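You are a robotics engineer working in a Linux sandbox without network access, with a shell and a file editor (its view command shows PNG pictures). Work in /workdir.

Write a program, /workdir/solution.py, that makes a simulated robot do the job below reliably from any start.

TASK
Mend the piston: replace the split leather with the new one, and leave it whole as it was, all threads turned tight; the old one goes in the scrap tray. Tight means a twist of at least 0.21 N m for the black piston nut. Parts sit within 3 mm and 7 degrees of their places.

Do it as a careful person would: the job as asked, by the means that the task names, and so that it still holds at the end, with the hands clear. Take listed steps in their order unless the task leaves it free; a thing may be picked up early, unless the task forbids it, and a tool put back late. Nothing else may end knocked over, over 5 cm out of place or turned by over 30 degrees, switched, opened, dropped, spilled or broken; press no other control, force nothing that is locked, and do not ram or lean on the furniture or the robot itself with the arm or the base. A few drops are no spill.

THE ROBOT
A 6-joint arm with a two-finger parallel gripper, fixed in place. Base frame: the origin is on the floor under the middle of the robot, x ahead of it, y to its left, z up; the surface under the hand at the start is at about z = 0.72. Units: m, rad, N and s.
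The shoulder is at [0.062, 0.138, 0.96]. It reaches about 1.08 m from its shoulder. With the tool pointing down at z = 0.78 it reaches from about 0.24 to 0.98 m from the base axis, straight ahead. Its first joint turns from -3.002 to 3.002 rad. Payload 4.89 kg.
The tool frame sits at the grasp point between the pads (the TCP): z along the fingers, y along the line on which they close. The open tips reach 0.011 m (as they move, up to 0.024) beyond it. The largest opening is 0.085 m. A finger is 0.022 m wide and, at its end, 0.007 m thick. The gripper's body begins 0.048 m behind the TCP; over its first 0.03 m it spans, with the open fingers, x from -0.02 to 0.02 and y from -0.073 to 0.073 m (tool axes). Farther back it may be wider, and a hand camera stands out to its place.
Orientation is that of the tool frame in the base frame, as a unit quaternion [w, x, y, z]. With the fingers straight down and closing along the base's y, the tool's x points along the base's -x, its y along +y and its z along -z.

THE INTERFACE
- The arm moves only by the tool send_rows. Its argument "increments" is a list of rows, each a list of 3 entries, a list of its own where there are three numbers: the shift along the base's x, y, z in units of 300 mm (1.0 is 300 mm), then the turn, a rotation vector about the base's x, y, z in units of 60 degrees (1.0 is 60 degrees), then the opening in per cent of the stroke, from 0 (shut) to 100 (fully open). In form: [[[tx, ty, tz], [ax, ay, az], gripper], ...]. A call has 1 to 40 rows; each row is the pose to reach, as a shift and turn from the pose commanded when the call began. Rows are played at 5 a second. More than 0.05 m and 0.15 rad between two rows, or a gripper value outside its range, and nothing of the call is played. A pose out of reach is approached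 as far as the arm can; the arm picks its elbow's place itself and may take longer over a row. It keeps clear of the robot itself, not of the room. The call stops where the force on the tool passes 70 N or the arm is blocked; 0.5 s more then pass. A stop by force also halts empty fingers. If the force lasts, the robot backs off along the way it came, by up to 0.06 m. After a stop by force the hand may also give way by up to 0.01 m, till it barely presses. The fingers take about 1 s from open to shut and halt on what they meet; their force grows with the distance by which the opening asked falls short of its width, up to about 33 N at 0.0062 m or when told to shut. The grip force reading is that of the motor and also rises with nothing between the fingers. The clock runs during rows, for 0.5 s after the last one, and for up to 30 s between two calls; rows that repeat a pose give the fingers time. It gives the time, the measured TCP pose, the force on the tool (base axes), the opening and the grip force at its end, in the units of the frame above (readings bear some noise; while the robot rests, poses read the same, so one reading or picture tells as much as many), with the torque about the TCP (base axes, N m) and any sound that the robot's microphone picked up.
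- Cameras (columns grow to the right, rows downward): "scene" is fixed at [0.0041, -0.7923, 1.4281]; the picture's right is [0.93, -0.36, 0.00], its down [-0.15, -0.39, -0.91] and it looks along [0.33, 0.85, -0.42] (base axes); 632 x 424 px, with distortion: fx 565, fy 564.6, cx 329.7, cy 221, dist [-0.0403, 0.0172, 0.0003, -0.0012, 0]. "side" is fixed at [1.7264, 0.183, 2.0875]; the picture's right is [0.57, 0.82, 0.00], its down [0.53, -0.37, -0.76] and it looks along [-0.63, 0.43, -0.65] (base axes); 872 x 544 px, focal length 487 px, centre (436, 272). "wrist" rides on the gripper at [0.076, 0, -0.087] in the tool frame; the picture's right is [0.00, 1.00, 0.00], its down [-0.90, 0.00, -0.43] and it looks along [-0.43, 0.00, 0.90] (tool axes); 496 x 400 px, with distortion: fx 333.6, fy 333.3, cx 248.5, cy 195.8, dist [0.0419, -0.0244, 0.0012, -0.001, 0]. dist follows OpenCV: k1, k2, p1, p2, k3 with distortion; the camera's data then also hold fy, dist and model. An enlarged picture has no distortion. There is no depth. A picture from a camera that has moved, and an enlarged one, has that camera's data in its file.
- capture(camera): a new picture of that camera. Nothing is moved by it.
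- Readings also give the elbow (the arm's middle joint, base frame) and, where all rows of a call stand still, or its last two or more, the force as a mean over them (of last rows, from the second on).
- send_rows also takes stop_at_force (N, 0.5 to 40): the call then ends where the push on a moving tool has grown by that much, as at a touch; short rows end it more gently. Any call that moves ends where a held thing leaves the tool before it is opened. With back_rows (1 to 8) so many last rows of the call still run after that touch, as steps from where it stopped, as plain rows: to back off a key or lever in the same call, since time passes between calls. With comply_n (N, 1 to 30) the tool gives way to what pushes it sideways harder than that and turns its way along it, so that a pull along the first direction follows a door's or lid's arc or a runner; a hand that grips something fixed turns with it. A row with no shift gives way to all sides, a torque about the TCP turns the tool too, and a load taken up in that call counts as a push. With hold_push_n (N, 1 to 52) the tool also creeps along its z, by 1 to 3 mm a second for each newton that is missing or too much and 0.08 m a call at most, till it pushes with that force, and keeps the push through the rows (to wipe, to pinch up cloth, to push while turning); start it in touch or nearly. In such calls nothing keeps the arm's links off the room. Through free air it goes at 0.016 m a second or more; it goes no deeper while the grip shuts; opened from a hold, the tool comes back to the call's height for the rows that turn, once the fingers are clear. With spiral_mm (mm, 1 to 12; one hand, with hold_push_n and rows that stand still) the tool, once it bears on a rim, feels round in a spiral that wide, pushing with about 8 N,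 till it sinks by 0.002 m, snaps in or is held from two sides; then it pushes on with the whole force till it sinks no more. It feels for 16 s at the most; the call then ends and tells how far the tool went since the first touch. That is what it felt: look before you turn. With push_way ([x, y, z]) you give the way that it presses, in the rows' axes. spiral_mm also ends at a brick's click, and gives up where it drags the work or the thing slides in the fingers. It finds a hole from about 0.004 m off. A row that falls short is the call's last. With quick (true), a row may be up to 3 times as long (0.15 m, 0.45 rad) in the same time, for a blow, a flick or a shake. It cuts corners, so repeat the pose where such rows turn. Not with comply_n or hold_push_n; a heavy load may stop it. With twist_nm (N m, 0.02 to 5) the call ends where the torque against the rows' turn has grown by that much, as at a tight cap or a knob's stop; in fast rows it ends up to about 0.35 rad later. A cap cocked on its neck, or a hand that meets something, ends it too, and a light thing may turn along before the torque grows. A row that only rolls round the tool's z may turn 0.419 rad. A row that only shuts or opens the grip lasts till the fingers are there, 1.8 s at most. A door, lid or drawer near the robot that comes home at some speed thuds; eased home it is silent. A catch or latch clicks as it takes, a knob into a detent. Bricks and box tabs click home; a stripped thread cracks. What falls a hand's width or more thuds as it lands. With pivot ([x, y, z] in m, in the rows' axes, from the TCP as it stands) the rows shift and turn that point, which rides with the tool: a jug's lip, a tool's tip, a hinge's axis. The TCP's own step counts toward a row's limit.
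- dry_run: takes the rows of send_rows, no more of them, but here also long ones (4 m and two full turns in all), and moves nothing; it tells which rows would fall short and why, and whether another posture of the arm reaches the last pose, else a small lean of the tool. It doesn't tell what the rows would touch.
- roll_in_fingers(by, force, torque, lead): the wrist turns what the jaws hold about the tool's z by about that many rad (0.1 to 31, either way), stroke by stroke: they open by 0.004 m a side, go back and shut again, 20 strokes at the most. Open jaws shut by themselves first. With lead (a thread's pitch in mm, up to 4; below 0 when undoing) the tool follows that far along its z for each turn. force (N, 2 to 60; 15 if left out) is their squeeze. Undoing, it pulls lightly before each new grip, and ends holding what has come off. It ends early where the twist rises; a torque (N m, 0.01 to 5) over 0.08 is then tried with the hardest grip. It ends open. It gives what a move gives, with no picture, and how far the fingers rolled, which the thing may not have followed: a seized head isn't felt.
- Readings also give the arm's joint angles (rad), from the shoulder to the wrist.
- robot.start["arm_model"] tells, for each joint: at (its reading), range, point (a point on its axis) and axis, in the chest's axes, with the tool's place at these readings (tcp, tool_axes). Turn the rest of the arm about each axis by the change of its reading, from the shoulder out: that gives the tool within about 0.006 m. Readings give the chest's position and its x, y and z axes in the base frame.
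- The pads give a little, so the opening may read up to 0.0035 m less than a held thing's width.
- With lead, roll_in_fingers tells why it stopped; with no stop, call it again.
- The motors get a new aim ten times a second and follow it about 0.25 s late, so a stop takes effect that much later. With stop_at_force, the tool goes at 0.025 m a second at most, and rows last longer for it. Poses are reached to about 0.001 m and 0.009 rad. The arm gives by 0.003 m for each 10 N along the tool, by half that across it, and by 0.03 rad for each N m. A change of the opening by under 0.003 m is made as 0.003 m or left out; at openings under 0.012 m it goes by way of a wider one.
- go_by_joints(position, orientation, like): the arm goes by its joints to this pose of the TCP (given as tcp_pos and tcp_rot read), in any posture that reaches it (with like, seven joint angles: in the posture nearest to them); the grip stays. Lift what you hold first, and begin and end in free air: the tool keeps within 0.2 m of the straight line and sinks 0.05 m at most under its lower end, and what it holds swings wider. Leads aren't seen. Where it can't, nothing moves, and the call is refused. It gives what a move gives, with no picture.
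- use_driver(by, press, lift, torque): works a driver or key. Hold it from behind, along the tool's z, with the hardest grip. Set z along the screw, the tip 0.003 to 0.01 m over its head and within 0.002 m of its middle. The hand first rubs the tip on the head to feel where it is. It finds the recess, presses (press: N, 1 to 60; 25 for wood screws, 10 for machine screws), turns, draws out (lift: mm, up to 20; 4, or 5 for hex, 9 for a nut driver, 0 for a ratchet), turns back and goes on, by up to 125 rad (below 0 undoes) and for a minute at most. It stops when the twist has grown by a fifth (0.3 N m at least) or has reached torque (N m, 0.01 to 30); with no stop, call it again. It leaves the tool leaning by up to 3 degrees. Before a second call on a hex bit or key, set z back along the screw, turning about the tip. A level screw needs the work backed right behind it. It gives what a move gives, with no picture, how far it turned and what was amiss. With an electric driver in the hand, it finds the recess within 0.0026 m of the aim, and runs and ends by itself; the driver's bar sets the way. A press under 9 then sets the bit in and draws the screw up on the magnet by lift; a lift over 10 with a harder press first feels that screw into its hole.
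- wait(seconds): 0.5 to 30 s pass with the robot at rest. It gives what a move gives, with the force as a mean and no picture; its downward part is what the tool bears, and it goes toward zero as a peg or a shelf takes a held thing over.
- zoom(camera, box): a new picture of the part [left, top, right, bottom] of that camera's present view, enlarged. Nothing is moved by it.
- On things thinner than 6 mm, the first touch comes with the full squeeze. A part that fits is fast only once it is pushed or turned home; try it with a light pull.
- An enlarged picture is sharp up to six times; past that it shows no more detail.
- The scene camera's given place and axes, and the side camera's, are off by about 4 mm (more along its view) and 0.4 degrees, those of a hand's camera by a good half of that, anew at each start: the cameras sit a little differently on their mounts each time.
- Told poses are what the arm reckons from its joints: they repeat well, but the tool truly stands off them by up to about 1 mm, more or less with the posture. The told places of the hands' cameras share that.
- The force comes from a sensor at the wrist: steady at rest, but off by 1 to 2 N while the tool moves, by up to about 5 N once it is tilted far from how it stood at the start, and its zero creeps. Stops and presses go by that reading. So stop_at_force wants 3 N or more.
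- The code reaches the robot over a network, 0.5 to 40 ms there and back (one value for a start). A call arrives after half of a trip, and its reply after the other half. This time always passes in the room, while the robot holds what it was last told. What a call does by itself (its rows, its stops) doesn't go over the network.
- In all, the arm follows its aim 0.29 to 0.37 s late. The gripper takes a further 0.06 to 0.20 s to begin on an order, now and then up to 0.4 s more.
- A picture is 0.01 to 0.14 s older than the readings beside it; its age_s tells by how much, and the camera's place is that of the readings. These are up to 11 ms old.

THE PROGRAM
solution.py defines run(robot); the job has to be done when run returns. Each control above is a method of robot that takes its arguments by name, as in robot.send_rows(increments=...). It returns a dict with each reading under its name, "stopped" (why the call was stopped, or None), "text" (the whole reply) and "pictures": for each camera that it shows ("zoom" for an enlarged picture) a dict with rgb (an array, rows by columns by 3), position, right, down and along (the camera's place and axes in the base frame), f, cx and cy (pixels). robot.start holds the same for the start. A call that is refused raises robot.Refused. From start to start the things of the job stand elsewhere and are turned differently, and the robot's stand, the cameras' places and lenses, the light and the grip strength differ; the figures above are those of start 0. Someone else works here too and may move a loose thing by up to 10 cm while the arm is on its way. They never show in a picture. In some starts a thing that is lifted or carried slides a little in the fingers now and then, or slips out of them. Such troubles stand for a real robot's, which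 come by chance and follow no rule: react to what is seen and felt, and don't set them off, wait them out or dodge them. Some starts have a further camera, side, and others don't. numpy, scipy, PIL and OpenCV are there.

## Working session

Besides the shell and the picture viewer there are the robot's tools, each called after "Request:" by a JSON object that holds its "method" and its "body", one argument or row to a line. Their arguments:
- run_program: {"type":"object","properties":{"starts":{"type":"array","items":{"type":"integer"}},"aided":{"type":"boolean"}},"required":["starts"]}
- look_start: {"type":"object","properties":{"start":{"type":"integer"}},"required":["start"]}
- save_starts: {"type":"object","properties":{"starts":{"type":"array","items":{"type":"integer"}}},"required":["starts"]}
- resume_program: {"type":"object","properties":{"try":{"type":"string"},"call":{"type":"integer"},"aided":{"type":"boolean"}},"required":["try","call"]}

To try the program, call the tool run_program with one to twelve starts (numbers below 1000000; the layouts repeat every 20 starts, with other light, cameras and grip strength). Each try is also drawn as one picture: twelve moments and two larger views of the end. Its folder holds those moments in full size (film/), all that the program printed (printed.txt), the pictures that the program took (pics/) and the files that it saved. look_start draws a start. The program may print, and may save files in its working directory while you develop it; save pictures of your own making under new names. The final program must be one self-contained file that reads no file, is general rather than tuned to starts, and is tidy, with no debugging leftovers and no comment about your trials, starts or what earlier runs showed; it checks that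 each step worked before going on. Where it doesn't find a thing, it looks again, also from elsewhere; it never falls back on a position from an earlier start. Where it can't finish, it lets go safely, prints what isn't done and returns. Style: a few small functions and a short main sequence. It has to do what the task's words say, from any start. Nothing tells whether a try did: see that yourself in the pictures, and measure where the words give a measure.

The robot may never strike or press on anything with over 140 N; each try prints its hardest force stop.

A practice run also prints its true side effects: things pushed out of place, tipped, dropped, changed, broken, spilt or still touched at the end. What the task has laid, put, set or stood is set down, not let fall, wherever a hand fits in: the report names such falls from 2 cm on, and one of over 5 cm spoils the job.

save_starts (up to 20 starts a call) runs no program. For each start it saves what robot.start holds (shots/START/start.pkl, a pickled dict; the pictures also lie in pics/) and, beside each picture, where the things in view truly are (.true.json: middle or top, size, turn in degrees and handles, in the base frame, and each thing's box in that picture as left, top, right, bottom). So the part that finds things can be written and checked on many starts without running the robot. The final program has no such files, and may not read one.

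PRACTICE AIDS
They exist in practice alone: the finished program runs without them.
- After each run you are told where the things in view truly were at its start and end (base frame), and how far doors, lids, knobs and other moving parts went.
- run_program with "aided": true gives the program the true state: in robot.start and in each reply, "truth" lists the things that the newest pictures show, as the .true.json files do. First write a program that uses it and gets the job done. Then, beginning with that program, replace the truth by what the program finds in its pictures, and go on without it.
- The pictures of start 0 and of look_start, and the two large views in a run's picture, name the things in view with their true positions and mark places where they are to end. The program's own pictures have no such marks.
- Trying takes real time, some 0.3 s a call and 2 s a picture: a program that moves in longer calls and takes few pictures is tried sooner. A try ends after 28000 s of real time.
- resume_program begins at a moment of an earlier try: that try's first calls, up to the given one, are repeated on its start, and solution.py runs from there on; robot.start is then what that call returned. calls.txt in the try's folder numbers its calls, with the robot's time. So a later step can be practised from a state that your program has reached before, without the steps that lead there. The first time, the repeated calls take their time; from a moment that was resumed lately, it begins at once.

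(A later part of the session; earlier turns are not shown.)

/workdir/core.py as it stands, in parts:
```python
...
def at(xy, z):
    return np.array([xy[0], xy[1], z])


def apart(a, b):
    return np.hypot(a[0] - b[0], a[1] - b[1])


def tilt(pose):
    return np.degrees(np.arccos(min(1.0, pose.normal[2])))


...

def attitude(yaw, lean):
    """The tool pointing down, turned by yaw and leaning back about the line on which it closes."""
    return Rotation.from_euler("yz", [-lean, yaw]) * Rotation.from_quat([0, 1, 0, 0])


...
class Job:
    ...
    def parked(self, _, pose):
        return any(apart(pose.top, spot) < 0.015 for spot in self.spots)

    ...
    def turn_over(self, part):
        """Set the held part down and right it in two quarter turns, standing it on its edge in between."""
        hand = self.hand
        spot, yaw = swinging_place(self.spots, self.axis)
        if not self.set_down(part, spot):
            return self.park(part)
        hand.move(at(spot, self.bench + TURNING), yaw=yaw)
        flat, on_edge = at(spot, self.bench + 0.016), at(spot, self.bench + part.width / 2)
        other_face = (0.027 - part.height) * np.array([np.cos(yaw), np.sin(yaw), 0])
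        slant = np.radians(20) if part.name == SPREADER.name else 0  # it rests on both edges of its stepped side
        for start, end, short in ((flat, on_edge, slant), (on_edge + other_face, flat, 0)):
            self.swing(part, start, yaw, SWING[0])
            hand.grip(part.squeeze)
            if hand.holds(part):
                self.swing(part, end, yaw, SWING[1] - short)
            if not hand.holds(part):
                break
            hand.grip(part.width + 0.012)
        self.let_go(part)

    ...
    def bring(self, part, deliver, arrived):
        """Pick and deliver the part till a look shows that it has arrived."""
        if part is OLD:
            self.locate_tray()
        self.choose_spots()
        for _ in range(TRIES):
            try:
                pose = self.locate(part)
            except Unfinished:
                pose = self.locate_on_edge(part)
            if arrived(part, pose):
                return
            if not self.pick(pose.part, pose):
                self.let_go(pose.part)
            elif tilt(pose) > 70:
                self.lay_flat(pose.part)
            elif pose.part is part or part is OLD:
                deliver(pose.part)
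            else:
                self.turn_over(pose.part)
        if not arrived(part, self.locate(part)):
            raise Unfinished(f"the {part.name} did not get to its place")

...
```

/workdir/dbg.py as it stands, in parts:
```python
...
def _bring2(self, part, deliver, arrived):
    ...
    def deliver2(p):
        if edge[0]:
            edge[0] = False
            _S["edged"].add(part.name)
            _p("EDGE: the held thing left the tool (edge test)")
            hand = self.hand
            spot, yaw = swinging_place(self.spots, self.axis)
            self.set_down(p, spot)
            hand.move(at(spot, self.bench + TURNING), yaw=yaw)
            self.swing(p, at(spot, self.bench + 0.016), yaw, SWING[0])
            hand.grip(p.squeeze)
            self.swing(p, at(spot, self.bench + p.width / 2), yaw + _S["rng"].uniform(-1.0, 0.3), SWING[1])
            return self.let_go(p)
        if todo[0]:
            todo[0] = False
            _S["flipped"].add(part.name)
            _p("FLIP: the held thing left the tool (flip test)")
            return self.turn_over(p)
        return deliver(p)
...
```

Request:
{"method": "run_program", "body": {
  "starts": [1,4,6,7,9,12],
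  "aided": true
}}

```text
start 1: the program ran to its end; ended at 1487 s after 745 calls; force stops 0; side effects: none; picture: runs/037_start1/film.png
truly, at the start (base frame, m): new leather middle [0.738, 0.199, 0.726], turned 83.0 degrees; brass spreader middle [0.68, 0.32, 0.748], turned -90.0 degrees; red valve disc middle [0.68, 0.32, 0.763], turned -90.0 degrees; black piston nut middle [0.68, 0.32, 0.775], turned -90.0 degrees; split leather middle [0.68, 0.32, 0.741], turned -90.0 degrees; scrap top [0.472, 0.039, 0.724], turned -88.0 degrees; scrap tray middle [0.472, 0.039, 0.731], turned -88.0 degrees
truly, at the end (base frame, m): new leather middle [0.681, 0.32, 0.741], turned 130.0 degrees; brass spreader middle [0.68, 0.319, 0.748], turned 84.0 degrees; red valve disc middle [0.68, 0.32, 0.763], turned -111.0 degrees; black piston nut middle [0.68, 0.32, 0.775], turned 26.0 degrees; split leather middle [0.47, 0.04, 0.73], turned -89.0 degrees; scrap top [0.472, 0.039, 0.724], turned -88.0 degrees; scrap tray middle [0.472, 0.039, 0.731], turned -88.0 degrees
The piston is mended and the split leather is in the scrap tray.
END t 1486.5 calls 745 cpu 279.0

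start 4: the program ran to its end; ended at 1706 s after 989 calls; force stops 0; side effects: none; picture: runs/037_start4/film.png
truly, at the start (base frame, m): new leather middle [0.789, 0.253, 0.726], turned 129.0 degrees; brass spreader middle [0.68, 0.27, 0.748], turned -90.0 degrees; red valve disc middle [0.68, 0.27, 0.763], turned -90.0 degrees; black piston nut middle [0.68, 0.27, 0.775], turned -90.0 degrees; split leather middle [0.68, 0.27, 0.741], turned -90.0 degrees; scrap top [0.708, 0.042, 0.724], turned -123.0 degrees; bee house leaflet middle [0.751, -0.28, 0.853], turned 90.0 degrees; scrap tray middle [0.708, 0.042, 0.731], turned -123.0 degrees
truly, at the end (base frame, m): new leather middle [0.68, 0.27, 0.741], turned 120.0 degrees; brass spreader middle [0.68, 0.27, 0.748], turned -69.0 degrees; red valve disc middle [0.68, 0.27, 0.763], turned -90.0 degrees; black piston nut middle [0.68, 0.27, 0.775], turned 172.0 degrees; split leather middle [0.71, 0.041, 0.73], turned -64.0 degrees; scrap top [0.708, 0.042, 0.724], turned -123.0 degrees; scrap tray middle [0.708, 0.042, 0.731], turned -123.0 degrees; short wall middle [0.965, -0.034, 0.771], turned -180.0 degrees; wire guard middle [0.965, -0.062, 0.771], turned -180.0 degrees; short wall middle [0.965, -0.09, 0.771], turned -180.0 degrees; bee house leaflet middle [0.751, -0.28, 0.853], turned 90.0 degrees; long wall middle [0.965, -0.118, 0.771], turned -180.0 degrees; short wall middle [0.965, -0.146, 0.771], turned -180.0 degrees
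The piston is mended and the split leather is in the scrap tray.
END t 1706.1 calls 989 cpu 241.1

start 6: the program ran to its end; ended at 2229 s after 1436 calls; force stops 0; side effects: none; picture: runs/037_start6/film.png
truly, at the start (base frame, m): new leather middle [0.715, 0.172, 0.726], turned 47.0 degrees; brass spreader middle [0.73, 0.32, 0.748], turned -90.0 degrees; red valve disc middle [0.73, 0.32, 0.763], turned -90.0 degrees; black piston nut middle [0.73, 0.32, 0.775], turned -90.0 degrees; split leather middle [0.73, 0.32, 0.741], turned -90.0 degrees; scrap top [0.626, -0.057, 0.724], turned -102.0 degrees; scrap tray middle [0.626, -0.057, 0.731], turned -102.0 degrees; bee house leaflet middle [0.801, -0.23, 0.853], turned 90.0 degrees
truly, at the end (base frame, m): new leather middle [0.73, 0.32, 0.741], turned 53.0 degrees; brass spreader middle [0.731, 0.32, 0.748], turned -93.0 degrees; red valve disc middle [0.73, 0.32, 0.763], turned -50.0 degrees; black piston nut middle [0.73, 0.32, 0.775], turned 24.0 degrees; split leather middle [0.623, -0.056, 0.73], turned -100.0 degrees; scrap top [0.626, -0.057, 0.724], turned -102.0 degrees; scrap tray middle [0.626, -0.057, 0.731], turned -102.0 degrees; bee house leaflet middle [0.801, -0.23, 0.853], turned 90.0 degrees
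The piston is mended and the split leather is in the scrap tray.
END t 2228.8 calls 1436 cpu 724.9

start 7: the program ran to its end; ended at 1251 s after 623 calls; force stops 0; side effects: none; picture: runs/037_start7/film.png
truly, at the start (base frame, m): new leather middle [0.733, 0.052, 0.726], turned -46.0 degrees; brass spreader middle [0.73, 0.22, 0.748], turned -90.0 degrees; red valve disc middle [0.73, 0.22, 0.763], turned -90.0 degrees; black piston nut middle [0.73, 0.22, 0.775], turned -90.0 degrees; split leather middle [0.73, 0.22, 0.741], turned -90.0 degrees; scrap top [0.618, -0.118, 0.724], turned -101.0 degrees; blue dripper middle [0.724, 0.442, 0.743], turned -90.0 degrees; red dripper middle [0.724, 0.488, 0.743], turned -90.0 degrees; blue dripper middle [0.768, 0.442, 0.743], turned -90.0 degrees; green dripper middle [0.768, 0.488, 0.743], turned -90.0 degrees; red dripper middle [0.812, 0.442, 0.743], turned -90.0 degrees; white stopper middle [0.812, 0.488, 0.739], turned -90.0 degrees
truly, at the end (base frame, m): new leather middle [0.731, 0.22, 0.741], turned -46.0 degrees; brass spreader middle [0.731, 0.221, 0.748], turned -69.0 degrees; red valve disc middle [0.73, 0.22, 0.763], turned -120.0 degrees; black piston nut middle [0.73, 0.22, 0.775], turned 179.0 degrees; split leather middle [0.616, -0.117, 0.73], turned -98.0 degrees; scrap top [0.618, -0.118, 0.724], turned -101.0 degrees; scrap tray middle [0.618, -0.118, 0.731], turned -101.0 degrees; bee house leaflet middle [0.801, -0.33, 0.853], turned 90.0 degrees
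The piston is mended and the split leather is in the scrap tray.
END t 1251.5 calls 623 cpu 214.1

start 9: the program ran to its end; ended at 2233 s after 1390 calls; force stops 0; side effects: none; picture: runs/037_start9/film.png
truly, at the start (base frame, m): new leather middle [0.711, 0.285, 0.726], turned -75.0 degrees; brass spreader middle [0.83, 0.32, 0.748], turned -90.0 degrees; red valve disc middle [0.83, 0.32, 0.763], turned -90.0 degrees; black piston nut middle [0.83, 0.32, 0.775], turned -90.0 degrees; split leather middle [0.83, 0.32, 0.741], turned -90.0 degrees; scrap top [0.678, 0.086, 0.724], turned -73.0 degrees; scrap tray middle [0.678, 0.086, 0.731], turned -73.0 degrees
truly, at the end (base frame, m): new leather middle [0.83, 0.32, 0.741], turned -100.0 degrees; brass spreader middle [0.83, 0.32, 0.748], turned 96.0 degrees; red valve disc middle [0.83, 0.32, 0.763], turned -94.0 degrees; black piston nut middle [0.83, 0.32, 0.775], turned 9.0 degrees; split leather middle [0.677, 0.086, 0.73], turned -99.0 degrees; scrap top [0.678, 0.086, 0.724], turned -73.0 degrees; scrap tray middle [0.678, 0.086, 0.731], turned -73.0 degrees
The piston is mended and the split leather is in the scrap tray.
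END t 2233.2 calls 1390 cpu 743.8

start 12: the program ran to its end; ended at 1125 s after 520 calls; force stops 0; side effects: none; picture: runs/037_start12/film.png
truly, at the start (base frame, m): new leather middle [0.716, 0.404, 0.726], turned 46.0 degrees; brass spreader middle [0.63, 0.37, 0.748], turned -90.0 degrees; red valve disc middle [0.63, 0.37, 0.763], turned -90.0 degrees; black piston nut middle [0.63, 0.37, 0.775], turned -90.0 degrees; split leather middle [0.63, 0.37, 0.741], turned -90.0 degrees; scrap top [0.459, 0.071, 0.724], turned -109.0 degrees; blue dripper middle [0.624, 0.592, 0.743], turned -90.0 degrees; scrap tray middle [0.459, 0.071, 0.731], turned -109.0 degrees; blue dripper middle [0.668, 0.592, 0.743], turned -90.0 degrees; red dripper middle [0.624, 0.638, 0.743], turned -90.0 degrees; red dripper middle [0.712, 0.592, 0.743], turned -90.0 degrees; green dripper middle [0.668, 0.638, 0.743], turned -90.0 degrees; pump piston leaflet middle [0.884, 0.334, 0.853], turned -94.0 degrees; white stopper middle [0.756, 0.592, 0.739], turned -90.0 degrees; white stopper middle [0.712, 0.638, 0.739], turned -90.0 degrees
truly, at the end (base frame, m): new leather middle [0.63, 0.37, 0.741], turned 45.0 degrees; brass spreader middle [0.63, 0.37, 0.748], turned -84.0 degrees; red valve disc middle [0.631, 0.37, 0.763], turned -90.0 degrees; black piston nut middle [0.63, 0.37, 0.775], turned 30.0 degrees; split leather middle [0.458, 0.07, 0.73], turned -107.0 degrees; scrap top [0.459, 0.071, 0.724], turned -109.0 degrees; scrap tray middle [0.459, 0.071, 0.731], turned -109.0 degrees; bee house leaflet middle [0.701, -0.18, 0.853], turned 90.0 degrees
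The piston is mended and the split leather is in the scrap tray.
END t 1125.1 calls 520 cpu 177.6
```

```bash
cd /workdir; for s in 1 4 6 7 9 12; do echo == $s; grep -E "EDGE|>locate_on_edge|<locate_on_edge|>lay_flat|>turn_over|<pick False|blocked|thud|leant" runs/037_start$s/log.txt | sed -e 's/^ *//' -e 's/: the held thing left the tool (edge test)//' | cut -c1-90 | tr '\n' ';' | cut -c1-1500; echo; done; for s in 4 7 12; do echo == $s; grep -E "roll_in|fit piston nut" runs/037_start$s/log.txt | tail -n 6 | sed -e 's/^ *//' -e 's/guess=[^]]*]//' -e 's/lean=.*Mz/Mz/' | cut -c1-330; done
```

```text
== 1
EDGE;>locate_on_edge spreader ;<locate_on_edge Pose(spreader(flipped) [0.4944 0.2968 0.7377] tilt 90.0);EDGE;>locate_on_edge new leather ;<locate_on_edge Pose(new leather [0.4792 0.3785 0.7437] tilt 90.0);>lay_flat new leather ;>locate_on_edge spreader ;<locate_on_edge Pose(spreader(flipped) [0.4941 0.2969 0.7377] tilt 90.0);>lay_flat spreader(flipped) ;>turn_over spreader(flipped) ;EDGE;>locate_on_edge piston nut ;<locate_on_edge Pose(piston nut [0.4933 0.2836 0.7312] tilt 90.0);>lay_flat piston nut ;

== 4
EDGE;>locate_on_edge valve disc ;<locate_on_edge Pose(valve disc [0.4924 0.2751 0.736 ] tilt 90.0);EDGE;<pick False;>turn_over spreader(flipped) ;EDGE;>locate_on_edge split leather ;<locate_on_edge Pose(split leather [0.494  0.2291 0.743 ] tilt 90.0);>lay_flat split leather ;EDGE;>locate_on_edge new leather ;<locate_on_edge Pose(new leather [0.4787 0.2323 0.743 ] tilt 90.0);>lay_flat new leather ;>locate_on_edge valve disc ;<locate_on_edge Pose(valve disc [0.4896 0.274  0.736 ] tilt 90.0);>lay_flat valve disc ;EDGE;>locate_on_edge piston nut ;<locate_on_edge Pose(piston nut [0.4881 0.2571 0.7305] tilt 90.0);>lay_flat piston nut ;>turn_over piston nut(flipped) ;

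== 6
EDGE;>locate_on_edge piston nut ;<locate_on_edge Pose(piston nut [0.5527 0.2879 0.7312] tilt 90.0);EDGE;>locate_on_edge valve disc ;<locate_on_edge Pose(valve disc [0.5609 0.3844 0.7367] tilt 90.0);EDGE;>turn_over spreader(flipped) ;EDGE;>locate_on_edge new leather ;<locate_on_edge Pose(new leather [0.6246 0.3495 0.7437] tilt 90.0);>lay_flat new leather ;>locate_on_edge valve disc ;<locate_on_edge Pose(valve disc [0.5613 0.3844 0.7367] tilt 90.0);>lay_flat valve disc ;>locate_on_edge piston nut ;<locate_on_edge Pose(piston nut [0.552  0.2878 0.7312] tilt 90.0);>lay_flat piston nut ;<pick False;

== 7
EDGE;>locate_on_edge spreader ;<locate_on_edge Pose(spreader(flipped) [0.5479 0.2001 0.7374] tilt 90.0);>locate_on_edge spreader ;<locate_on_edge Pose(spreader(flipped) [0.5485 0.1997 0.7374] tilt 90.0);>lay_flat spreader(flipped) ;EDGE;>locate_on_edge piston nut ;<locate_on_edge Pose(piston nut [0.5446 0.1826 0.7309] tilt 90.0);>lay_flat piston nut ;>turn_over piston nut(flipped) ;

== 9
EDGE;>locate_on_edge piston nut ;<locate_on_edge Pose(piston nut [0.6293 0.3071 0.7309] tilt 90.0);EDGE;EDGE;>locate_on_edge spreader ;<locate_on_edge Pose(spreader(flipped) [0.6456 0.3883 0.7374] tilt 90.0);EDGE;>locate_on_edge split leather ;<locate_on_edge Pose(split leather [0.7417 0.3851 0.7434] tilt 90.0);>lay_flat split leather ;EDGE;>locate_on_edge new leather ;<locate_on_edge Pose(new leather [0.6773 0.4889 0.7434] tilt 90.0);>lay_flat new leather ;>locate_on_edge spreader ;<locate_on_edge Pose(spreader(flipped) [0.6451 0.3876 0.7374] tilt 90.0);>lay_flat spreader(flipped) ;>turn_over spreader(flipped) ;>locate_on_edge piston nut ;<locate_on_edge Pose(piston nut [0.6297 0.3064 0.7309] tilt 90.0);>lay_flat piston nut ;

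== 12
EDGE;>locate_on_edge piston nut ;<locate_on_edge Pose(piston nut [0.4548 0.3315 0.7307] tilt 90.0);EDGE;>turn_over spreader(flipped) ;>locate_on_edge piston nut ;<locate_on_edge Pose(piston nut [0.4556 0.3317 0.7307] tilt 90.0);>lay_flat piston nut ;

== 4
fit piston nut  top=[0.6791 0.27   0.8045] n=[0.2 0.5] agree=0.88 sq=0.001 err(mm)=[-1.  -0.1  0. ] truetilt=1 [0.8 1. ]
#962 roll_in_fingers0 {'by': 16, 'force': 30, 'lead': np.float64(1.5), 'torque': 0.45} t=1550 p=[0.6794, 0.2704, 0.8] yaw=-0.29 Mz=0.04 op=0.0456 gf=0.0 mean force: [0.61, -0.9, 0.59] / fingers rolled: 16.005 / strokes: 7
#965 roll_in_fingers0 {'by': 16, 'force': 30, 'lead': np.float64(1.5), 'torque': 0.45} t=1622 p=[0.6794, 0.2703, 0.7977] yaw=-0.29 Mz=0.02 op=0.0452 gf=0.0 mean force: [-0.07, -0.57, 0.5] / fingers rolled: 16.005 / strokes: 7
#968 roll_in_fingers0 {'by': 16, 'force': 30, 'lead': np.float64(1.5), 'torque': 0.45} t=1666 p=[0.68, 0.2702, 0.7963] yaw=-0.43 Mz=0.03 op=0.0464 gf=0.1 mean force: [0.62, -1.03, 0.88] / fingers rolled: 6.44 / strokes: 5 / stopped: the twist at the wrist rose to the torque asked for
#971 roll_in_fingers0 {'by': 16, 'force': 30, 'lead': np.float64(1.5), 'torque': 0.45} t=1683 p=[0.6803, 0.27, 0.7964] yaw=-0.48 Mz=0.02 op=0.0464 gf=0.0 mean force: [0.77, -0.49, 1.04] / fingers rolled: 0.349 / strokes: 2 / stopped: the twist at the wrist rose to the torque asked for
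fit piston nut  top=[0.6792 0.2703 0.7834] n=[ 0.9 -0.1] agree=0.82 sq=0.000 err(mm)=[-0.9  0.3  0.9] truetilt=0 [0.8 0.7]
== 7
fit piston nut  top=[0.7298 0.22   0.8038] n=[ 0.3 -0.1] agree=0.83 sq=-0.001 err(mm)=[-0.3  0.   0.3] truetilt=0 [0.8 1. ]
#596 roll_in_fingers0 {'by': 16, 'force': 30, 'lead': np.float64(1.5), 'torque': 0.45} t=1097 p=[0.7303, 0.2198, 0.8017] yaw=-0.28 Mz=-0.01 op=0.0456 gf=0.2 mean force: [0.93, -0.05, 0.17] / fingers rolled: 16.005 / strokes: 7
#599 roll_in_fingers0 {'by': 16, 'force': 30, 'lead': np.float64(1.5), 'torque': 0.45} t=1168 p=[0.7301, 0.2199, 0.7983] yaw=-0.28 Mz=0.0 op=0.0449 gf=0.0 mean force: [0.12, 0.08, 0.91] / fingers rolled: 16.005 / strokes: 7
#602 roll_in_fingers0 {'by': 16, 'force': 30, 'lead': np.float64(1.5), 'torque': 0.45} t=1211 p=[0.7302, 0.2197, 0.7973] yaw=0.25 Mz=0.0 op=0.0459 gf=0.1 mean force: [0.26, 0.01, -0.24] / fingers rolled: 5.603 / strokes: 5 / stopped: the twist at the wrist rose to the torque asked for
#605 roll_in_fingers0 {'by': 16, 'force': 30, 'lead': np.float64(1.5), 'torque': 0.45} t=1227 p=[0.73, 0.2199, 0.7972] yaw=-0.30 Mz=0.01 op=0.0459 gf=0.0 mean force: [0.62, 0.15, 0.7] / fingers rolled: 0.262 / strokes: 2 / stopped: the twist at the wrist rose to the torque asked for
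fit piston nut  top=[0.73   0.2196 0.7832] n=[ 0.4 -0.3] agree=0.79 sq=0.000 err(mm)=[-0.  -0.4  0.7] truetilt=0 [0.8 0.7]
== 12
fit piston nut  top=[0.6294 0.3695 0.8047] n=[0.4 0.2] agree=0.84 sq=0.007 err(mm)=[-0.7 -0.6  1.2] truetilt=0 [0.8 1. ]
#493 roll_in_fingers0 {'by': 16, 'force': 30, 'lead': np.float64(1.5), 'torque': 0.45} t=972 p=[0.6297, 0.3697, 0.8004] yaw=-0.28 Mz=-0.03 op=0.0452 gf=0.1 mean force: [-1.1, 0.09, 0.64] / fingers rolled: 16.005 / strokes: 7
#496 roll_in_fingers0 {'by': 16, 'force': 30, 'lead': np.float64(1.5), 'torque': 0.45} t=1042 p=[0.6298, 0.3693, 0.7978] yaw=-0.28 Mz=-0.03 op=0.0456 gf=0.1 mean force: [-0.5, -0.25, 0.38] / fingers rolled: 16.005 / strokes: 7
#499 roll_in_fingers0 {'by': 16, 'force': 30, 'lead': np.float64(1.5), 'torque': 0.45} t=1084 p=[0.6299, 0.3696, 0.7963] yaw=0.25 Mz=-0.03 op=0.0461 gf=0.0 mean force: [-0.44, -0.3, 0.06] / fingers rolled: 5.777 / strokes: 5 / stopped: the twist at the wrist rose to the torque asked for
#502 roll_in_fingers0 {'by': 16, 'force': 30, 'lead': np.float64(1.5), 'torque': 0.45} t=1100 p=[0.6295, 0.3698, 0.7961] yaw=-0.31 Mz=-0.02 op=0.0464 gf=0.0 mean force: [-0.4, 0.69, 0.31] / fingers rolled: 0.262 / strokes: 2 / stopped: the twist at the wrist rose to the torque asked for
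fit piston nut  top=[0.6302 0.3698 0.7828] n=[0.3 0.1] agree=0.82 sq=0.000 err(mm)=[ 0.2 -0.3  0.3] truetilt=0 [0.8 0.8]
```

```bash
cd /workdir && python - <<'E'
s=open('core.py').read()
def rep(a,b):
    global s
    assert s.count(a)==1,a
    s=s.replace(a,b)
rep('''def attitude(yaw, lean):''','''def on_edge(pose):
    return tilt(pose) > 70


def attitude(yaw, lean):''')
rep('''            elif tilt(pose) > 70:''','''            elif on_edge(pose):''')
rep('''        return any(apart(pose.top, spot) < 0.015 for spot in self.spots)''','''        return not on_edge(pose) and any(apart(pose.top, spot) < 0.015 for spot in self.spots)''')
rep('''        flat, on_edge = at(spot''','''        flat, upright = at(spot''')
rep('''((flat, on_edge, slant), (on_edge + other_face, flat, 0))''','''((flat, upright, slant), (upright + other_face, flat, 0))''')
open('core.py','w').write(s)
E
cp core.py solution.py; cp core.py core_v8.py; python -c "import solution"; awk 'length>120' solution.py; diff core_v6.py core.py
```

```text
21,22c21
<                OLD: OLD._replace(rims=((0.028, 0), (0.0055, 0))),
<                NEW: NEW._replace(rims=((0.028, 0), (0.0055, 0)))}
---
>                **{cup: cup._replace(rims=((0.028, 0.003), (0.025, 0), (0.0055, 0))) for cup in (OLD, NEW)}}
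63a63,66
> def on_edge(pose):
>     return tilt(pose) > 70
> 
> 
154a158,162
> def without_lines(mask):
>     """The mask without thin lines, such as the joints of the planks."""
>     return cv2.morphologyEx(mask, cv2.MORPH_OPEN, np.ones((4, 4), np.uint8))
> 
> 
249a258,272
> def find_on_edge(view, part, bench, near):
>     """The pose of the nearest patch with the colour and the outline of the part standing on its edge, or None."""
>     part = max(part, UPSIDE_DOWN.get(part, part), key=lambda shape: shape.width)
>     points, masks = plan(view, bench + part.width / 2)
>     count, labels = cv2.connectedComponents(without_lines(masks[part.colour]).astype(np.uint8))
>     poses = []
>     for patch in (points[labels == label] for label in range(1, count)):
>         spreads, ways = np.linalg.eigh(np.cov(patch[:, :2].T))
>         (short, long), normal = 3.7 * np.sqrt(spreads), at(ways[:, 0], 0)
>         if abs(long / part.width - 1) < 0.25 and short < 0.9 * long and apart(patch.mean(0), near) < 0.2:
>             top = patch.mean(0) + part.height / 2 * normal - 0.005 * UP  # low, so that the pads span its middle
>             poses.append(Pose(part, top, normal, 0.0, np.ones(len(part.rims))))
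>     return min(poses, key=lambda pose: apart(pose.top, near), default=None)
> 
> 
267,268c290,291
<     """What is seen and is not bare bench, without thin lines such as the joints of the planks."""
<     return cv2.morphologyEx(masks["shown"] - masks["wood"], cv2.MORPH_OPEN, np.ones((4, 4), np.uint8))
---
>     """What is seen and is not bare bench."""
>     return without_lines(masks["shown"] - masks["wood"])
440c463
<         if support(pose, 0.6) > 0 and abs(pose.top[2] - guess[2]) < 0.025:
---
>         if support(pose, 0.6) > 0 and abs(pose.top[2] - guess[2]) < 0.025 and not self.mistaken(pose):
464a488,494
>     def mistaken(self, pose):
>         """The new leather can pass for an upturned spreader, and the piston's brass body for the leather."""
>         if pose.part is UPSIDE_DOWN[SPREADER]:
>             return apart(pose.top, self.last_seen[NEW.name]) < 0.02
>         return (self.axis is not None and apart(pose.top, self.axis) < 0.015
>                 and pose.top[2] < self.seat_top(pose.part)[2] - 0.009)
> 
476c506
<         return any(apart(pose.top, spot) < 0.015 for spot in self.spots)
---
>         return not on_edge(pose) and any(apart(pose.top, spot) < 0.015 for spot in self.spots)
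481c511
<             top = self.last_seen[part.name]
---
>             top, seat = self.last_seen[part.name], self.seat_top(part)
484,485c514
<             pose = (by_rod and self.measure(part, self.seat_top(part))
<                     or self.measure(part, top, loose=not by_rod) or self.spot(part))
---
>             pose = by_rod and self.measure(part, seat) or self.measure(part, top, loose=not by_rod) or self.spot(part)
487c516
<             pose = pose or self.search(part.name, lambda: self.spot(part) or self.spot(part, part.seat), top[:2])
---
>             pose = pose or self.search(part.name, lambda: self.spot(part) or self.measure(part, seat), top[:2])
492a522,530
>     def locate_on_edge(self, part):
>         """The pose of a part that has fallen onto its edge, seen with the camera right over it."""
>         near = self.last_seen[part.name]
>         pose = self.search(part.name, lambda: find_on_edge(self.view, part, self.bench, near), near[:2])
>         pose = find_on_edge(self.look(pose.top[:2] + [0.07, 0], TURNING), part, self.bench, pose.top)
>         if not pose:
>             raise Unfinished(f"the {part.name} cannot be made out")
>         return pose
> 
634a673,679
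>     def lay_flat(self, part):
>         """Tip the part, taken up on its edge, so far that it lies down when it is let go."""
>         spot, yaw = swinging_place(self.spots, self.axis)
>         if self.carry(part, spot):
>             self.swing(part, at(spot, self.bench + 0.016), yaw, SWING[0])
>         self.let_go(part)
> 
642c687
<         flat, on_edge = at(spot, self.bench + 0.016), at(spot, self.bench + part.width / 2)
---
>         flat, upright = at(spot, self.bench + 0.016), at(spot, self.bench + part.width / 2)
645c690
<         for start, end, short in ((flat, on_edge, slant), (on_edge + other_face, flat, 0)):
---
>         for start, end, short in ((flat, upright, slant), (upright + other_face, flat, 0)):
743c788,791
<             pose = self.locate(part)
---
>             try:
>                 pose = self.locate(part)
>             except Unfinished:
>                 pose = self.locate_on_edge(part)
747a796,797
>             elif on_edge(pose):
>                 self.lay_flat(pose.part)
```

Request:
{"method": "run_program", "body": {
  "starts": [1216,1217,1218,1219,1220,1221,1222,1223,1224,1225,1226,1227]
}}

```text
start 1216: the program ran to its end; ended at 687 s after 254 calls; force stops 0; side effects: none; picture: runs/038_start1216/film.png
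truly, at the start (base frame, m): new leather middle [0.73, 0.006, 0.726], turned 98.0 degrees; brass spreader middle [0.73, 0.22, 0.748], turned -90.0 degrees; red valve disc middle [0.73, 0.22, 0.763], turned -90.0 degrees; black piston nut middle [0.73, 0.22, 0.775], turned -90.0 degrees; split leather middle [0.73, 0.22, 0.741], turned -90.0 degrees; scrap top [0.548, -0.153, 0.724], turned -117.0 degrees; blue dripper middle [0.724, 0.442, 0.743], turned -90.0 degrees; red dripper middle [0.724, 0.488, 0.743], turned -90.0 degrees; blue dripper middle [0.768, 0.442, 0.743], turned -90.0 degrees; green dripper middle [0.768, 0.488, 0.743], turned -90.0 degrees; red dripper middle [0.812, 0.442, 0.743], turned -90.0 degrees
truly, at the end (base frame, m): new leather middle [0.73, 0.221, 0.741], turned 99.0 degrees; brass spreader middle [0.73, 0.22, 0.748], turned -90.0 degrees; red valve disc middle [0.731, 0.22, 0.763], turned -111.0 degrees; black piston nut middle [0.73, 0.22, 0.775], turned 1.0 degrees; split leather middle [0.545, -0.152, 0.73], turned -115.0 degrees; scrap top [0.548, -0.153, 0.724], turned -117.0 degrees; scrap tray middle [0.548, -0.153, 0.731], turned -117.0 degrees; bee house leaflet middle [0.801, -0.33, 0.853], turned 90.0 degrees
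The piston is mended and the split leather is in the scrap tray.

start 1217: the program ran to its end; ended at 857 s after 340 calls; force stops 0; side effects: none; picture: runs/038_start1217/film.png
truly, at the start (base frame, m): new leather middle [0.826, 0.36, 0.726], turned -35.0 degrees; brass spreader middle [0.73, 0.32, 0.748], turned -90.0 degrees; red valve disc middle [0.73, 0.32, 0.763], turned -90.0 degrees; black piston nut middle [0.73, 0.32, 0.775], turned -90.0 degrees; split leather middle [0.73, 0.32, 0.741], turned -90.0 degrees; scrap top [0.737, 0.094, 0.724], turned -124.0 degrees; scrap tray middle [0.737, 0.094, 0.731], turned -124.0 degrees
truly, at the end (base frame, m): new leather middle [0.73, 0.32, 0.741], turned -36.0 degrees; brass spreader middle [0.731, 0.32, 0.748], turned -80.0 degrees; red valve disc middle [0.73, 0.32, 0.763], turned -91.0 degrees; black piston nut middle [0.73, 0.32, 0.775], turned -33.0 degrees; split leather middle [0.739, 0.094, 0.73], turned -124.0 degrees; scrap top [0.737, 0.095, 0.724], turned -124.0 degrees; scrap tray middle [0.737, 0.095, 0.731], turned -124.0 degrees; short wall middle [1.015, 0.016, 0.771], turned 180.0 degrees; wire guard middle [1.015, -0.012, 0.771], turned 180.0 degrees; short wall middle [1.015, -0.04, 0.771], turned 180.0 degrees; bee house leaflet middle [0.801, -0.23, 0.853], turned 90.0 degrees; long wall middle [1.015, -0.068, 0.771], turned 180.0 degrees; short wall middle [1.015, -0.096, 0.771], turned 180.0 degrees; pump piston leaflet middle [1.018, 0.355, 0.853], turned -98.0 degrees
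The piston is mended and the split leather is in the scrap tray.

start 1218: the program ran to its end; ended at 707 s after 275 calls; force stops 0; side effects: none; picture: runs/038_start1218/film.png
truly, at the start (base frame, m): new leather middle [0.838, 0.046, 0.726], turned 75.0 degrees; brass spreader middle [0.73, 0.27, 0.748], turned -90.0 degrees; red valve disc middle [0.73, 0.27, 0.763], turned -90.0 degrees; black piston nut middle [0.73, 0.27, 0.775], turned -90.0 degrees; split leather middle [0.73, 0.27, 0.741], turned -90.0 degrees; scrap top [0.55, -0.093, 0.724], turned -56.0 degrees; scrap tray middle [0.55, -0.093, 0.731], turned -56.0 degrees
truly, at the end (base frame, m): new leather middle [0.731, 0.27, 0.741], turned 75.0 degrees; brass spreader middle [0.731, 0.27, 0.748], turned -91.0 degrees; red valve disc middle [0.731, 0.27, 0.763], turned -120.0 degrees; black piston nut middle [0.73, 0.27, 0.775], turned 0.0 degrees; split leather middle [0.55, -0.094, 0.73], turned -55.0 degrees; scrap top [0.55, -0.093, 0.724], turned -56.0 degrees; scrap tray middle [0.55, -0.093, 0.731], turned -56.0 degrees; bee house leaflet middle [0.801, -0.28, 0.853], turned 90.0 degrees
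The piston is mended and the split leather is in the scrap tray.

start 1219: the program ran to its end; ended at 706 s after 282 calls; force stops 0; side effects: none; picture: runs/038_start1219/film.png
truly, at the start (base frame, m): new leather middle [0.707, 0.168, 0.726], turned -54.0 degrees; brass spreader middle [0.78, 0.27, 0.748], turned -90.0 degrees; red valve disc middle [0.78, 0.27, 0.763], turned -90.0 degrees; black piston nut middle [0.78, 0.27, 0.775], turned -90.0 degrees; split leather middle [0.78, 0.27, 0.741], turned -90.0 degrees; scrap top [0.644, -0.021, 0.724], turned -111.0 degrees
truly, at the end (base frame, m): new leather middle [0.78, 0.27, 0.741], turned -54.0 degrees; brass spreader middle [0.781, 0.27, 0.748], turned -90.0 degrees; red valve disc middle [0.78, 0.271, 0.763], turned -30.0 degrees; black piston nut middle [0.78, 0.27, 0.775], turned 2.0 degrees; split leather middle [0.642, -0.021, 0.73], turned -112.0 degrees; scrap top [0.644, -0.021, 0.724], turned -111.0 degrees; scrap tray middle [0.644, -0.021, 0.731], turned -111.0 degrees; bee house leaflet middle [0.851, -0.28, 0.853], turned 90.0 degrees
The piston is mended and the split leather is in the scrap tray.

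start 1220: the program ran to its end; ended at 694 s after 248 calls; force stops 0; side effects: none; picture: runs/038_start1220/film.png
truly, at the start (base frame, m): new leather middle [0.612, 0.242, 0.726], turned 106.0 degrees; brass spreader middle [0.78, 0.37, 0.748], turned -90.0 degrees; red valve disc middle [0.78, 0.37, 0.763], turned -90.0 degrees; black piston nut middle [0.78, 0.37, 0.775], turned -90.0 degrees; split leather middle [0.78, 0.37, 0.741], turned -90.0 degrees; scrap top [0.609, 0.011, 0.724], turned -94.0 degrees
truly, at the end (base frame, m): new leather middle [0.78, 0.37, 0.741], turned 105.0 degrees; brass spreader middle [0.781, 0.37, 0.748], turned -91.0 degrees; red valve disc middle [0.78, 0.37, 0.763], turned -90.0 degrees; black piston nut middle [0.78, 0.37, 0.775], turned 10.0 degrees; split leather middle [0.607, 0.011, 0.73], turned -92.0 degrees; scrap top [0.609, 0.011, 0.724], turned -94.0 degrees; scrap tray middle [0.609, 0.011, 0.731], turned -94.0 degrees; bee house leaflet middle [0.851, -0.18, 0.853], turned 90.0 degrees
The piston is mended and the split leather is in the scrap tray.

start 1221: the program ran to its end; ended at 751 s after 257 calls; force stops 0; side effects: none; picture: runs/038_start1221/film.png
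truly, at the start (base frame, m): new leather middle [0.738, 0.199, 0.726], turned 83.0 degrees; brass spreader middle [0.68, 0.32, 0.748], turned -90.0 degrees; red valve disc middle [0.68, 0.32, 0.763], turned -90.0 degrees; black piston nut middle [0.68, 0.32, 0.775], turned -90.0 degrees; split leather middle [0.68, 0.32, 0.741], turned -90.0 degrees; scrap top [0.472, 0.039, 0.724], turned -88.0 degrees; scrap tray middle [0.472, 0.039, 0.731], turned -88.0 degrees
truly, at the end (base frame, m): new leather middle [0.68, 0.32, 0.741], turned 81.0 degrees; brass spreader middle [0.68, 0.32, 0.748], turned -63.0 degrees; red valve disc middle [0.679, 0.32, 0.763], turned -123.0 degrees; black piston nut middle [0.68, 0.32, 0.775], turned 24.0 degrees; split leather middle [0.471, 0.038, 0.73], turned -86.0 degrees; scrap top [0.472, 0.039, 0.724], turned -88.0 degrees; scrap tray middle [0.472, 0.039, 0.731], turned -88.0 degrees
The piston is mended and the split leather is in the scrap tray.

start 1222: the program ran to its end; ended at 755 s after 295 calls; force stops 0; side effects: none; picture: runs/038_start1222/film.png
truly, at the start (base frame, m): new leather middle [0.857, 0.261, 0.726], turned 11.0 degrees; brass spreader middle [0.78, 0.42, 0.748], turned -90.0 degrees; red valve disc middle [0.78, 0.42, 0.763], turned -90.0 degrees; black piston nut middle [0.78, 0.42, 0.775], turned -90.0 degrees; split leather middle [0.78, 0.42, 0.741], turned -90.0 degrees; scrap top [0.644, 0.074, 0.724], turned -64.0 degrees; scrap tray middle [0.644, 0.074, 0.731], turned -64.0 degrees
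truly, at the end (base frame, m): new leather middle [0.78, 0.42, 0.741], turned 11.0 degrees; brass spreader middle [0.78, 0.42, 0.748], turned -90.0 degrees; red valve disc middle [0.78, 0.42, 0.763], turned -119.0 degrees; black piston nut middle [0.78, 0.42, 0.775], turned 37.0 degrees; split leather middle [0.644, 0.074, 0.73], turned -63.0 degrees; scrap top [0.644, 0.074, 0.724], turned -64.0 degrees; scrap tray middle [0.644, 0.074, 0.731], turned -64.0 degrees; bee house leaflet middle [0.851, -0.13, 0.853], turned 90.0 degrees
The piston is mended and the split leather is in the scrap tray.

start 1223: the program ran to its end; ended at 692 s after 269 calls; force stops 0; side effects: none; picture: runs/038_start1223/film.png
truly, at the start (base frame, m): new leather middle [0.709, 0.223, 0.726], turned 157.0 degrees; brass spreader middle [0.68, 0.37, 0.748], turned -90.0 degrees; red valve disc middle [0.68, 0.37, 0.763], turned -90.0 degrees; black piston nut middle [0.68, 0.37, 0.775], turned -90.0 degrees; split leather middle [0.68, 0.37, 0.741], turned -90.0 degrees; scrap top [0.537, 0.107, 0.724], turned -111.0 degrees; scrap tray middle [0.537, 0.107, 0.731], turned -111.0 degrees; bee house leaflet middle [0.751, -0.18, 0.853], turned 90.0 degrees
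truly, at the end (base frame, m): new leather middle [0.68, 0.369, 0.741], turned 158.0 degrees; brass spreader middle [0.681, 0.37, 0.748], turned -90.0 degrees; red valve disc middle [0.681, 0.37, 0.763], turned -111.0 degrees; black piston nut middle [0.68, 0.37, 0.775], turned 11.0 degrees; split leather middle [0.535, 0.107, 0.73], turned -110.0 degrees; scrap top [0.537, 0.108, 0.724], turned -111.0 degrees; scrap tray middle [0.537, 0.108, 0.731], turned -111.0 degrees; bee house leaflet middle [0.751, -0.18, 0.853], turned 90.0 degrees
The piston is mended and the split leather is in the scrap tray.

start 1224: the program ran to its end; ended at 676 s after 253 calls; force stops 0; side effects: none; picture: runs/038_start1224/film.png
truly, at the start (base frame, m): new leather middle [0.789, 0.253, 0.726], turned 129.0 degrees; brass spreader middle [0.68, 0.27, 0.748], turned -90.0 degrees; red valve disc middle [0.68, 0.27, 0.763], turned -90.0 degrees; black piston nut middle [0.68, 0.27, 0.775], turned -90.0 degrees; split leather middle [0.68, 0.27, 0.741], turned -90.0 degrees; scrap top [0.708, 0.042, 0.724], turned -123.0 degrees
truly, at the end (base frame, m): new leather middle [0.68, 0.27, 0.741], turned 130.0 degrees; brass spreader middle [0.68, 0.27, 0.748], turned -90.0 degrees; red valve disc middle [0.681, 0.27, 0.763], turned -111.0 degrees; black piston nut middle [0.68, 0.27, 0.775], turned -3.0 degrees; split leather middle [0.71, 0.042, 0.73], turned -124.0 degrees; scrap top [0.708, 0.042, 0.724], turned -123.0 degrees; scrap tray middle [0.708, 0.042, 0.731], turned -123.0 degrees; short wall middle [0.965, -0.034, 0.771], turned -180.0 degrees; wire guard middle [0.965, -0.062, 0.771], turned -180.0 degrees; short wall middle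 [0.965, -0.09, 0.771], turned -180.0 degrees; long wall middle [0.965, -0.118, 0.771], turned -180.0 degrees; bee house leaflet middle [0.751, -0.28, 0.853], turned 90.0 degrees; short wall middle [0.965, -0.146, 0.771], turned -180.0 degrees
The piston is mended and the split leather is in the scrap tray.

start 1225: the program ran to its end; ended at 708 s after 254 calls; force stops 0; side effects: none; picture: runs/038_start1225/film.png
truly, at the start (base frame, m): new leather middle [0.698, 0.115, 0.726], turned 129.0 degrees; brass spreader middle [0.73, 0.27, 0.748], turned -90.0 degrees; red valve disc middle [0.73, 0.27, 0.763], turned -90.0 degrees; black piston nut middle [0.73, 0.27, 0.775], turned -90.0 degrees; split leather middle [0.73, 0.27, 0.741], turned -90.0 degrees; scrap top [0.586, -0.129, 0.724], turned -74.0 degrees
truly, at the end (base frame, m): new leather middle [0.73, 0.27, 0.741], turned 129.0 degrees; brass spreader middle [0.73, 0.27, 0.748], turned -91.0 degrees; red valve disc middle [0.73, 0.27, 0.763], turned -111.0 degrees; black piston nut middle [0.73, 0.27, 0.775], turned 0.0 degrees; split leather middle [0.585, -0.129, 0.73], turned -72.0 degrees; scrap top [0.586, -0.129, 0.724], turned -74.0 degrees; scrap tray middle [0.586, -0.129, 0.731], turned -74.0 degrees; bee house leaflet middle [0.801, -0.28, 0.853], turned 90.0 degrees
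The piston is mended and the split leather is in the scrap tray.

start 1226: the program ran to its end; ended at 675 s after 253 calls; force stops 0; side effects: none; picture: runs/038_start1226/film.png
truly, at the start (base frame, m): new leather middle [0.715, 0.172, 0.726], turned 47.0 degrees; brass spreader middle [0.73, 0.32, 0.748], turned -90.0 degrees; red valve disc middle [0.73, 0.32, 0.763], turned -90.0 degrees; black piston nut middle [0.73, 0.32, 0.775], turned -90.0 degrees; split leather middle [0.73, 0.32, 0.741], turned -90.0 degrees; scrap top [0.626, -0.057, 0.724], turned -102.0 degrees; scrap tray middle [0.626, -0.057, 0.731], turned -102.0 degrees; bee house leaflet middle [0.801, -0.23, 0.853], turned 90.0 degrees
truly, at the end (base frame, m): new leather middle [0.73, 0.32, 0.741], turned 46.0 degrees; brass spreader middle [0.731, 0.32, 0.748], turned -90.0 degrees; red valve disc middle [0.73, 0.32, 0.763], turned -111.0 degrees; black piston nut middle [0.73, 0.32, 0.775], turned 13.0 degrees; split leather middle [0.627, -0.055, 0.73], turned -100.0 degrees; scrap top [0.626, -0.057, 0.724], turned -102.0 degrees; scrap tray middle [0.626, -0.057, 0.731], turned -102.0 degrees; bee house leaflet middle [0.801, -0.23, 0.853], turned 90.0 degrees
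The piston is mended and the split leather is in the scrap tray.

start 1227: the program ran to its end; ended at 707 s after 256 calls; force stops 0; side effects: none; picture: runs/038_start1227/film.png
truly, at the start (base frame, m): new leather middle [0.733, 0.052, 0.726], turned -46.0 degrees; brass spreader middle [0.73, 0.22, 0.748], turned -90.0 degrees; red valve disc middle [0.73, 0.22, 0.763], turned -90.0 degrees; black piston nut middle [0.73, 0.22, 0.775], turned -90.0 degrees; split leather middle [0.73, 0.22, 0.741], turned -90.0 degrees; scrap top [0.618, -0.118, 0.724], turned -101.0 degrees; scrap tray middle [0.618, -0.118, 0.731], turned -101.0 degrees; bee house leaflet middle [0.801, -0.33, 0.853], turned 90.0 degrees
truly, at the end (base frame, m): new leather middle [0.73, 0.22, 0.741], turned -46.0 degrees; brass spreader middle [0.73, 0.22, 0.748], turned -67.0 degrees; red valve disc middle [0.731, 0.22, 0.763], turned -110.0 degrees; black piston nut middle [0.73, 0.22, 0.775], turned -2.0 degrees; split leather middle [0.616, -0.118, 0.73], turned -100.0 degrees; scrap top [0.618, -0.118, 0.724], turned -101.0 degrees; scrap tray middle [0.618, -0.118, 0.731], turned -101.0 degrees; bee house leaflet middle [0.801, -0.33, 0.853], turned 90.0 degrees
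The piston is mended and the split leather is in the scrap tray.
```

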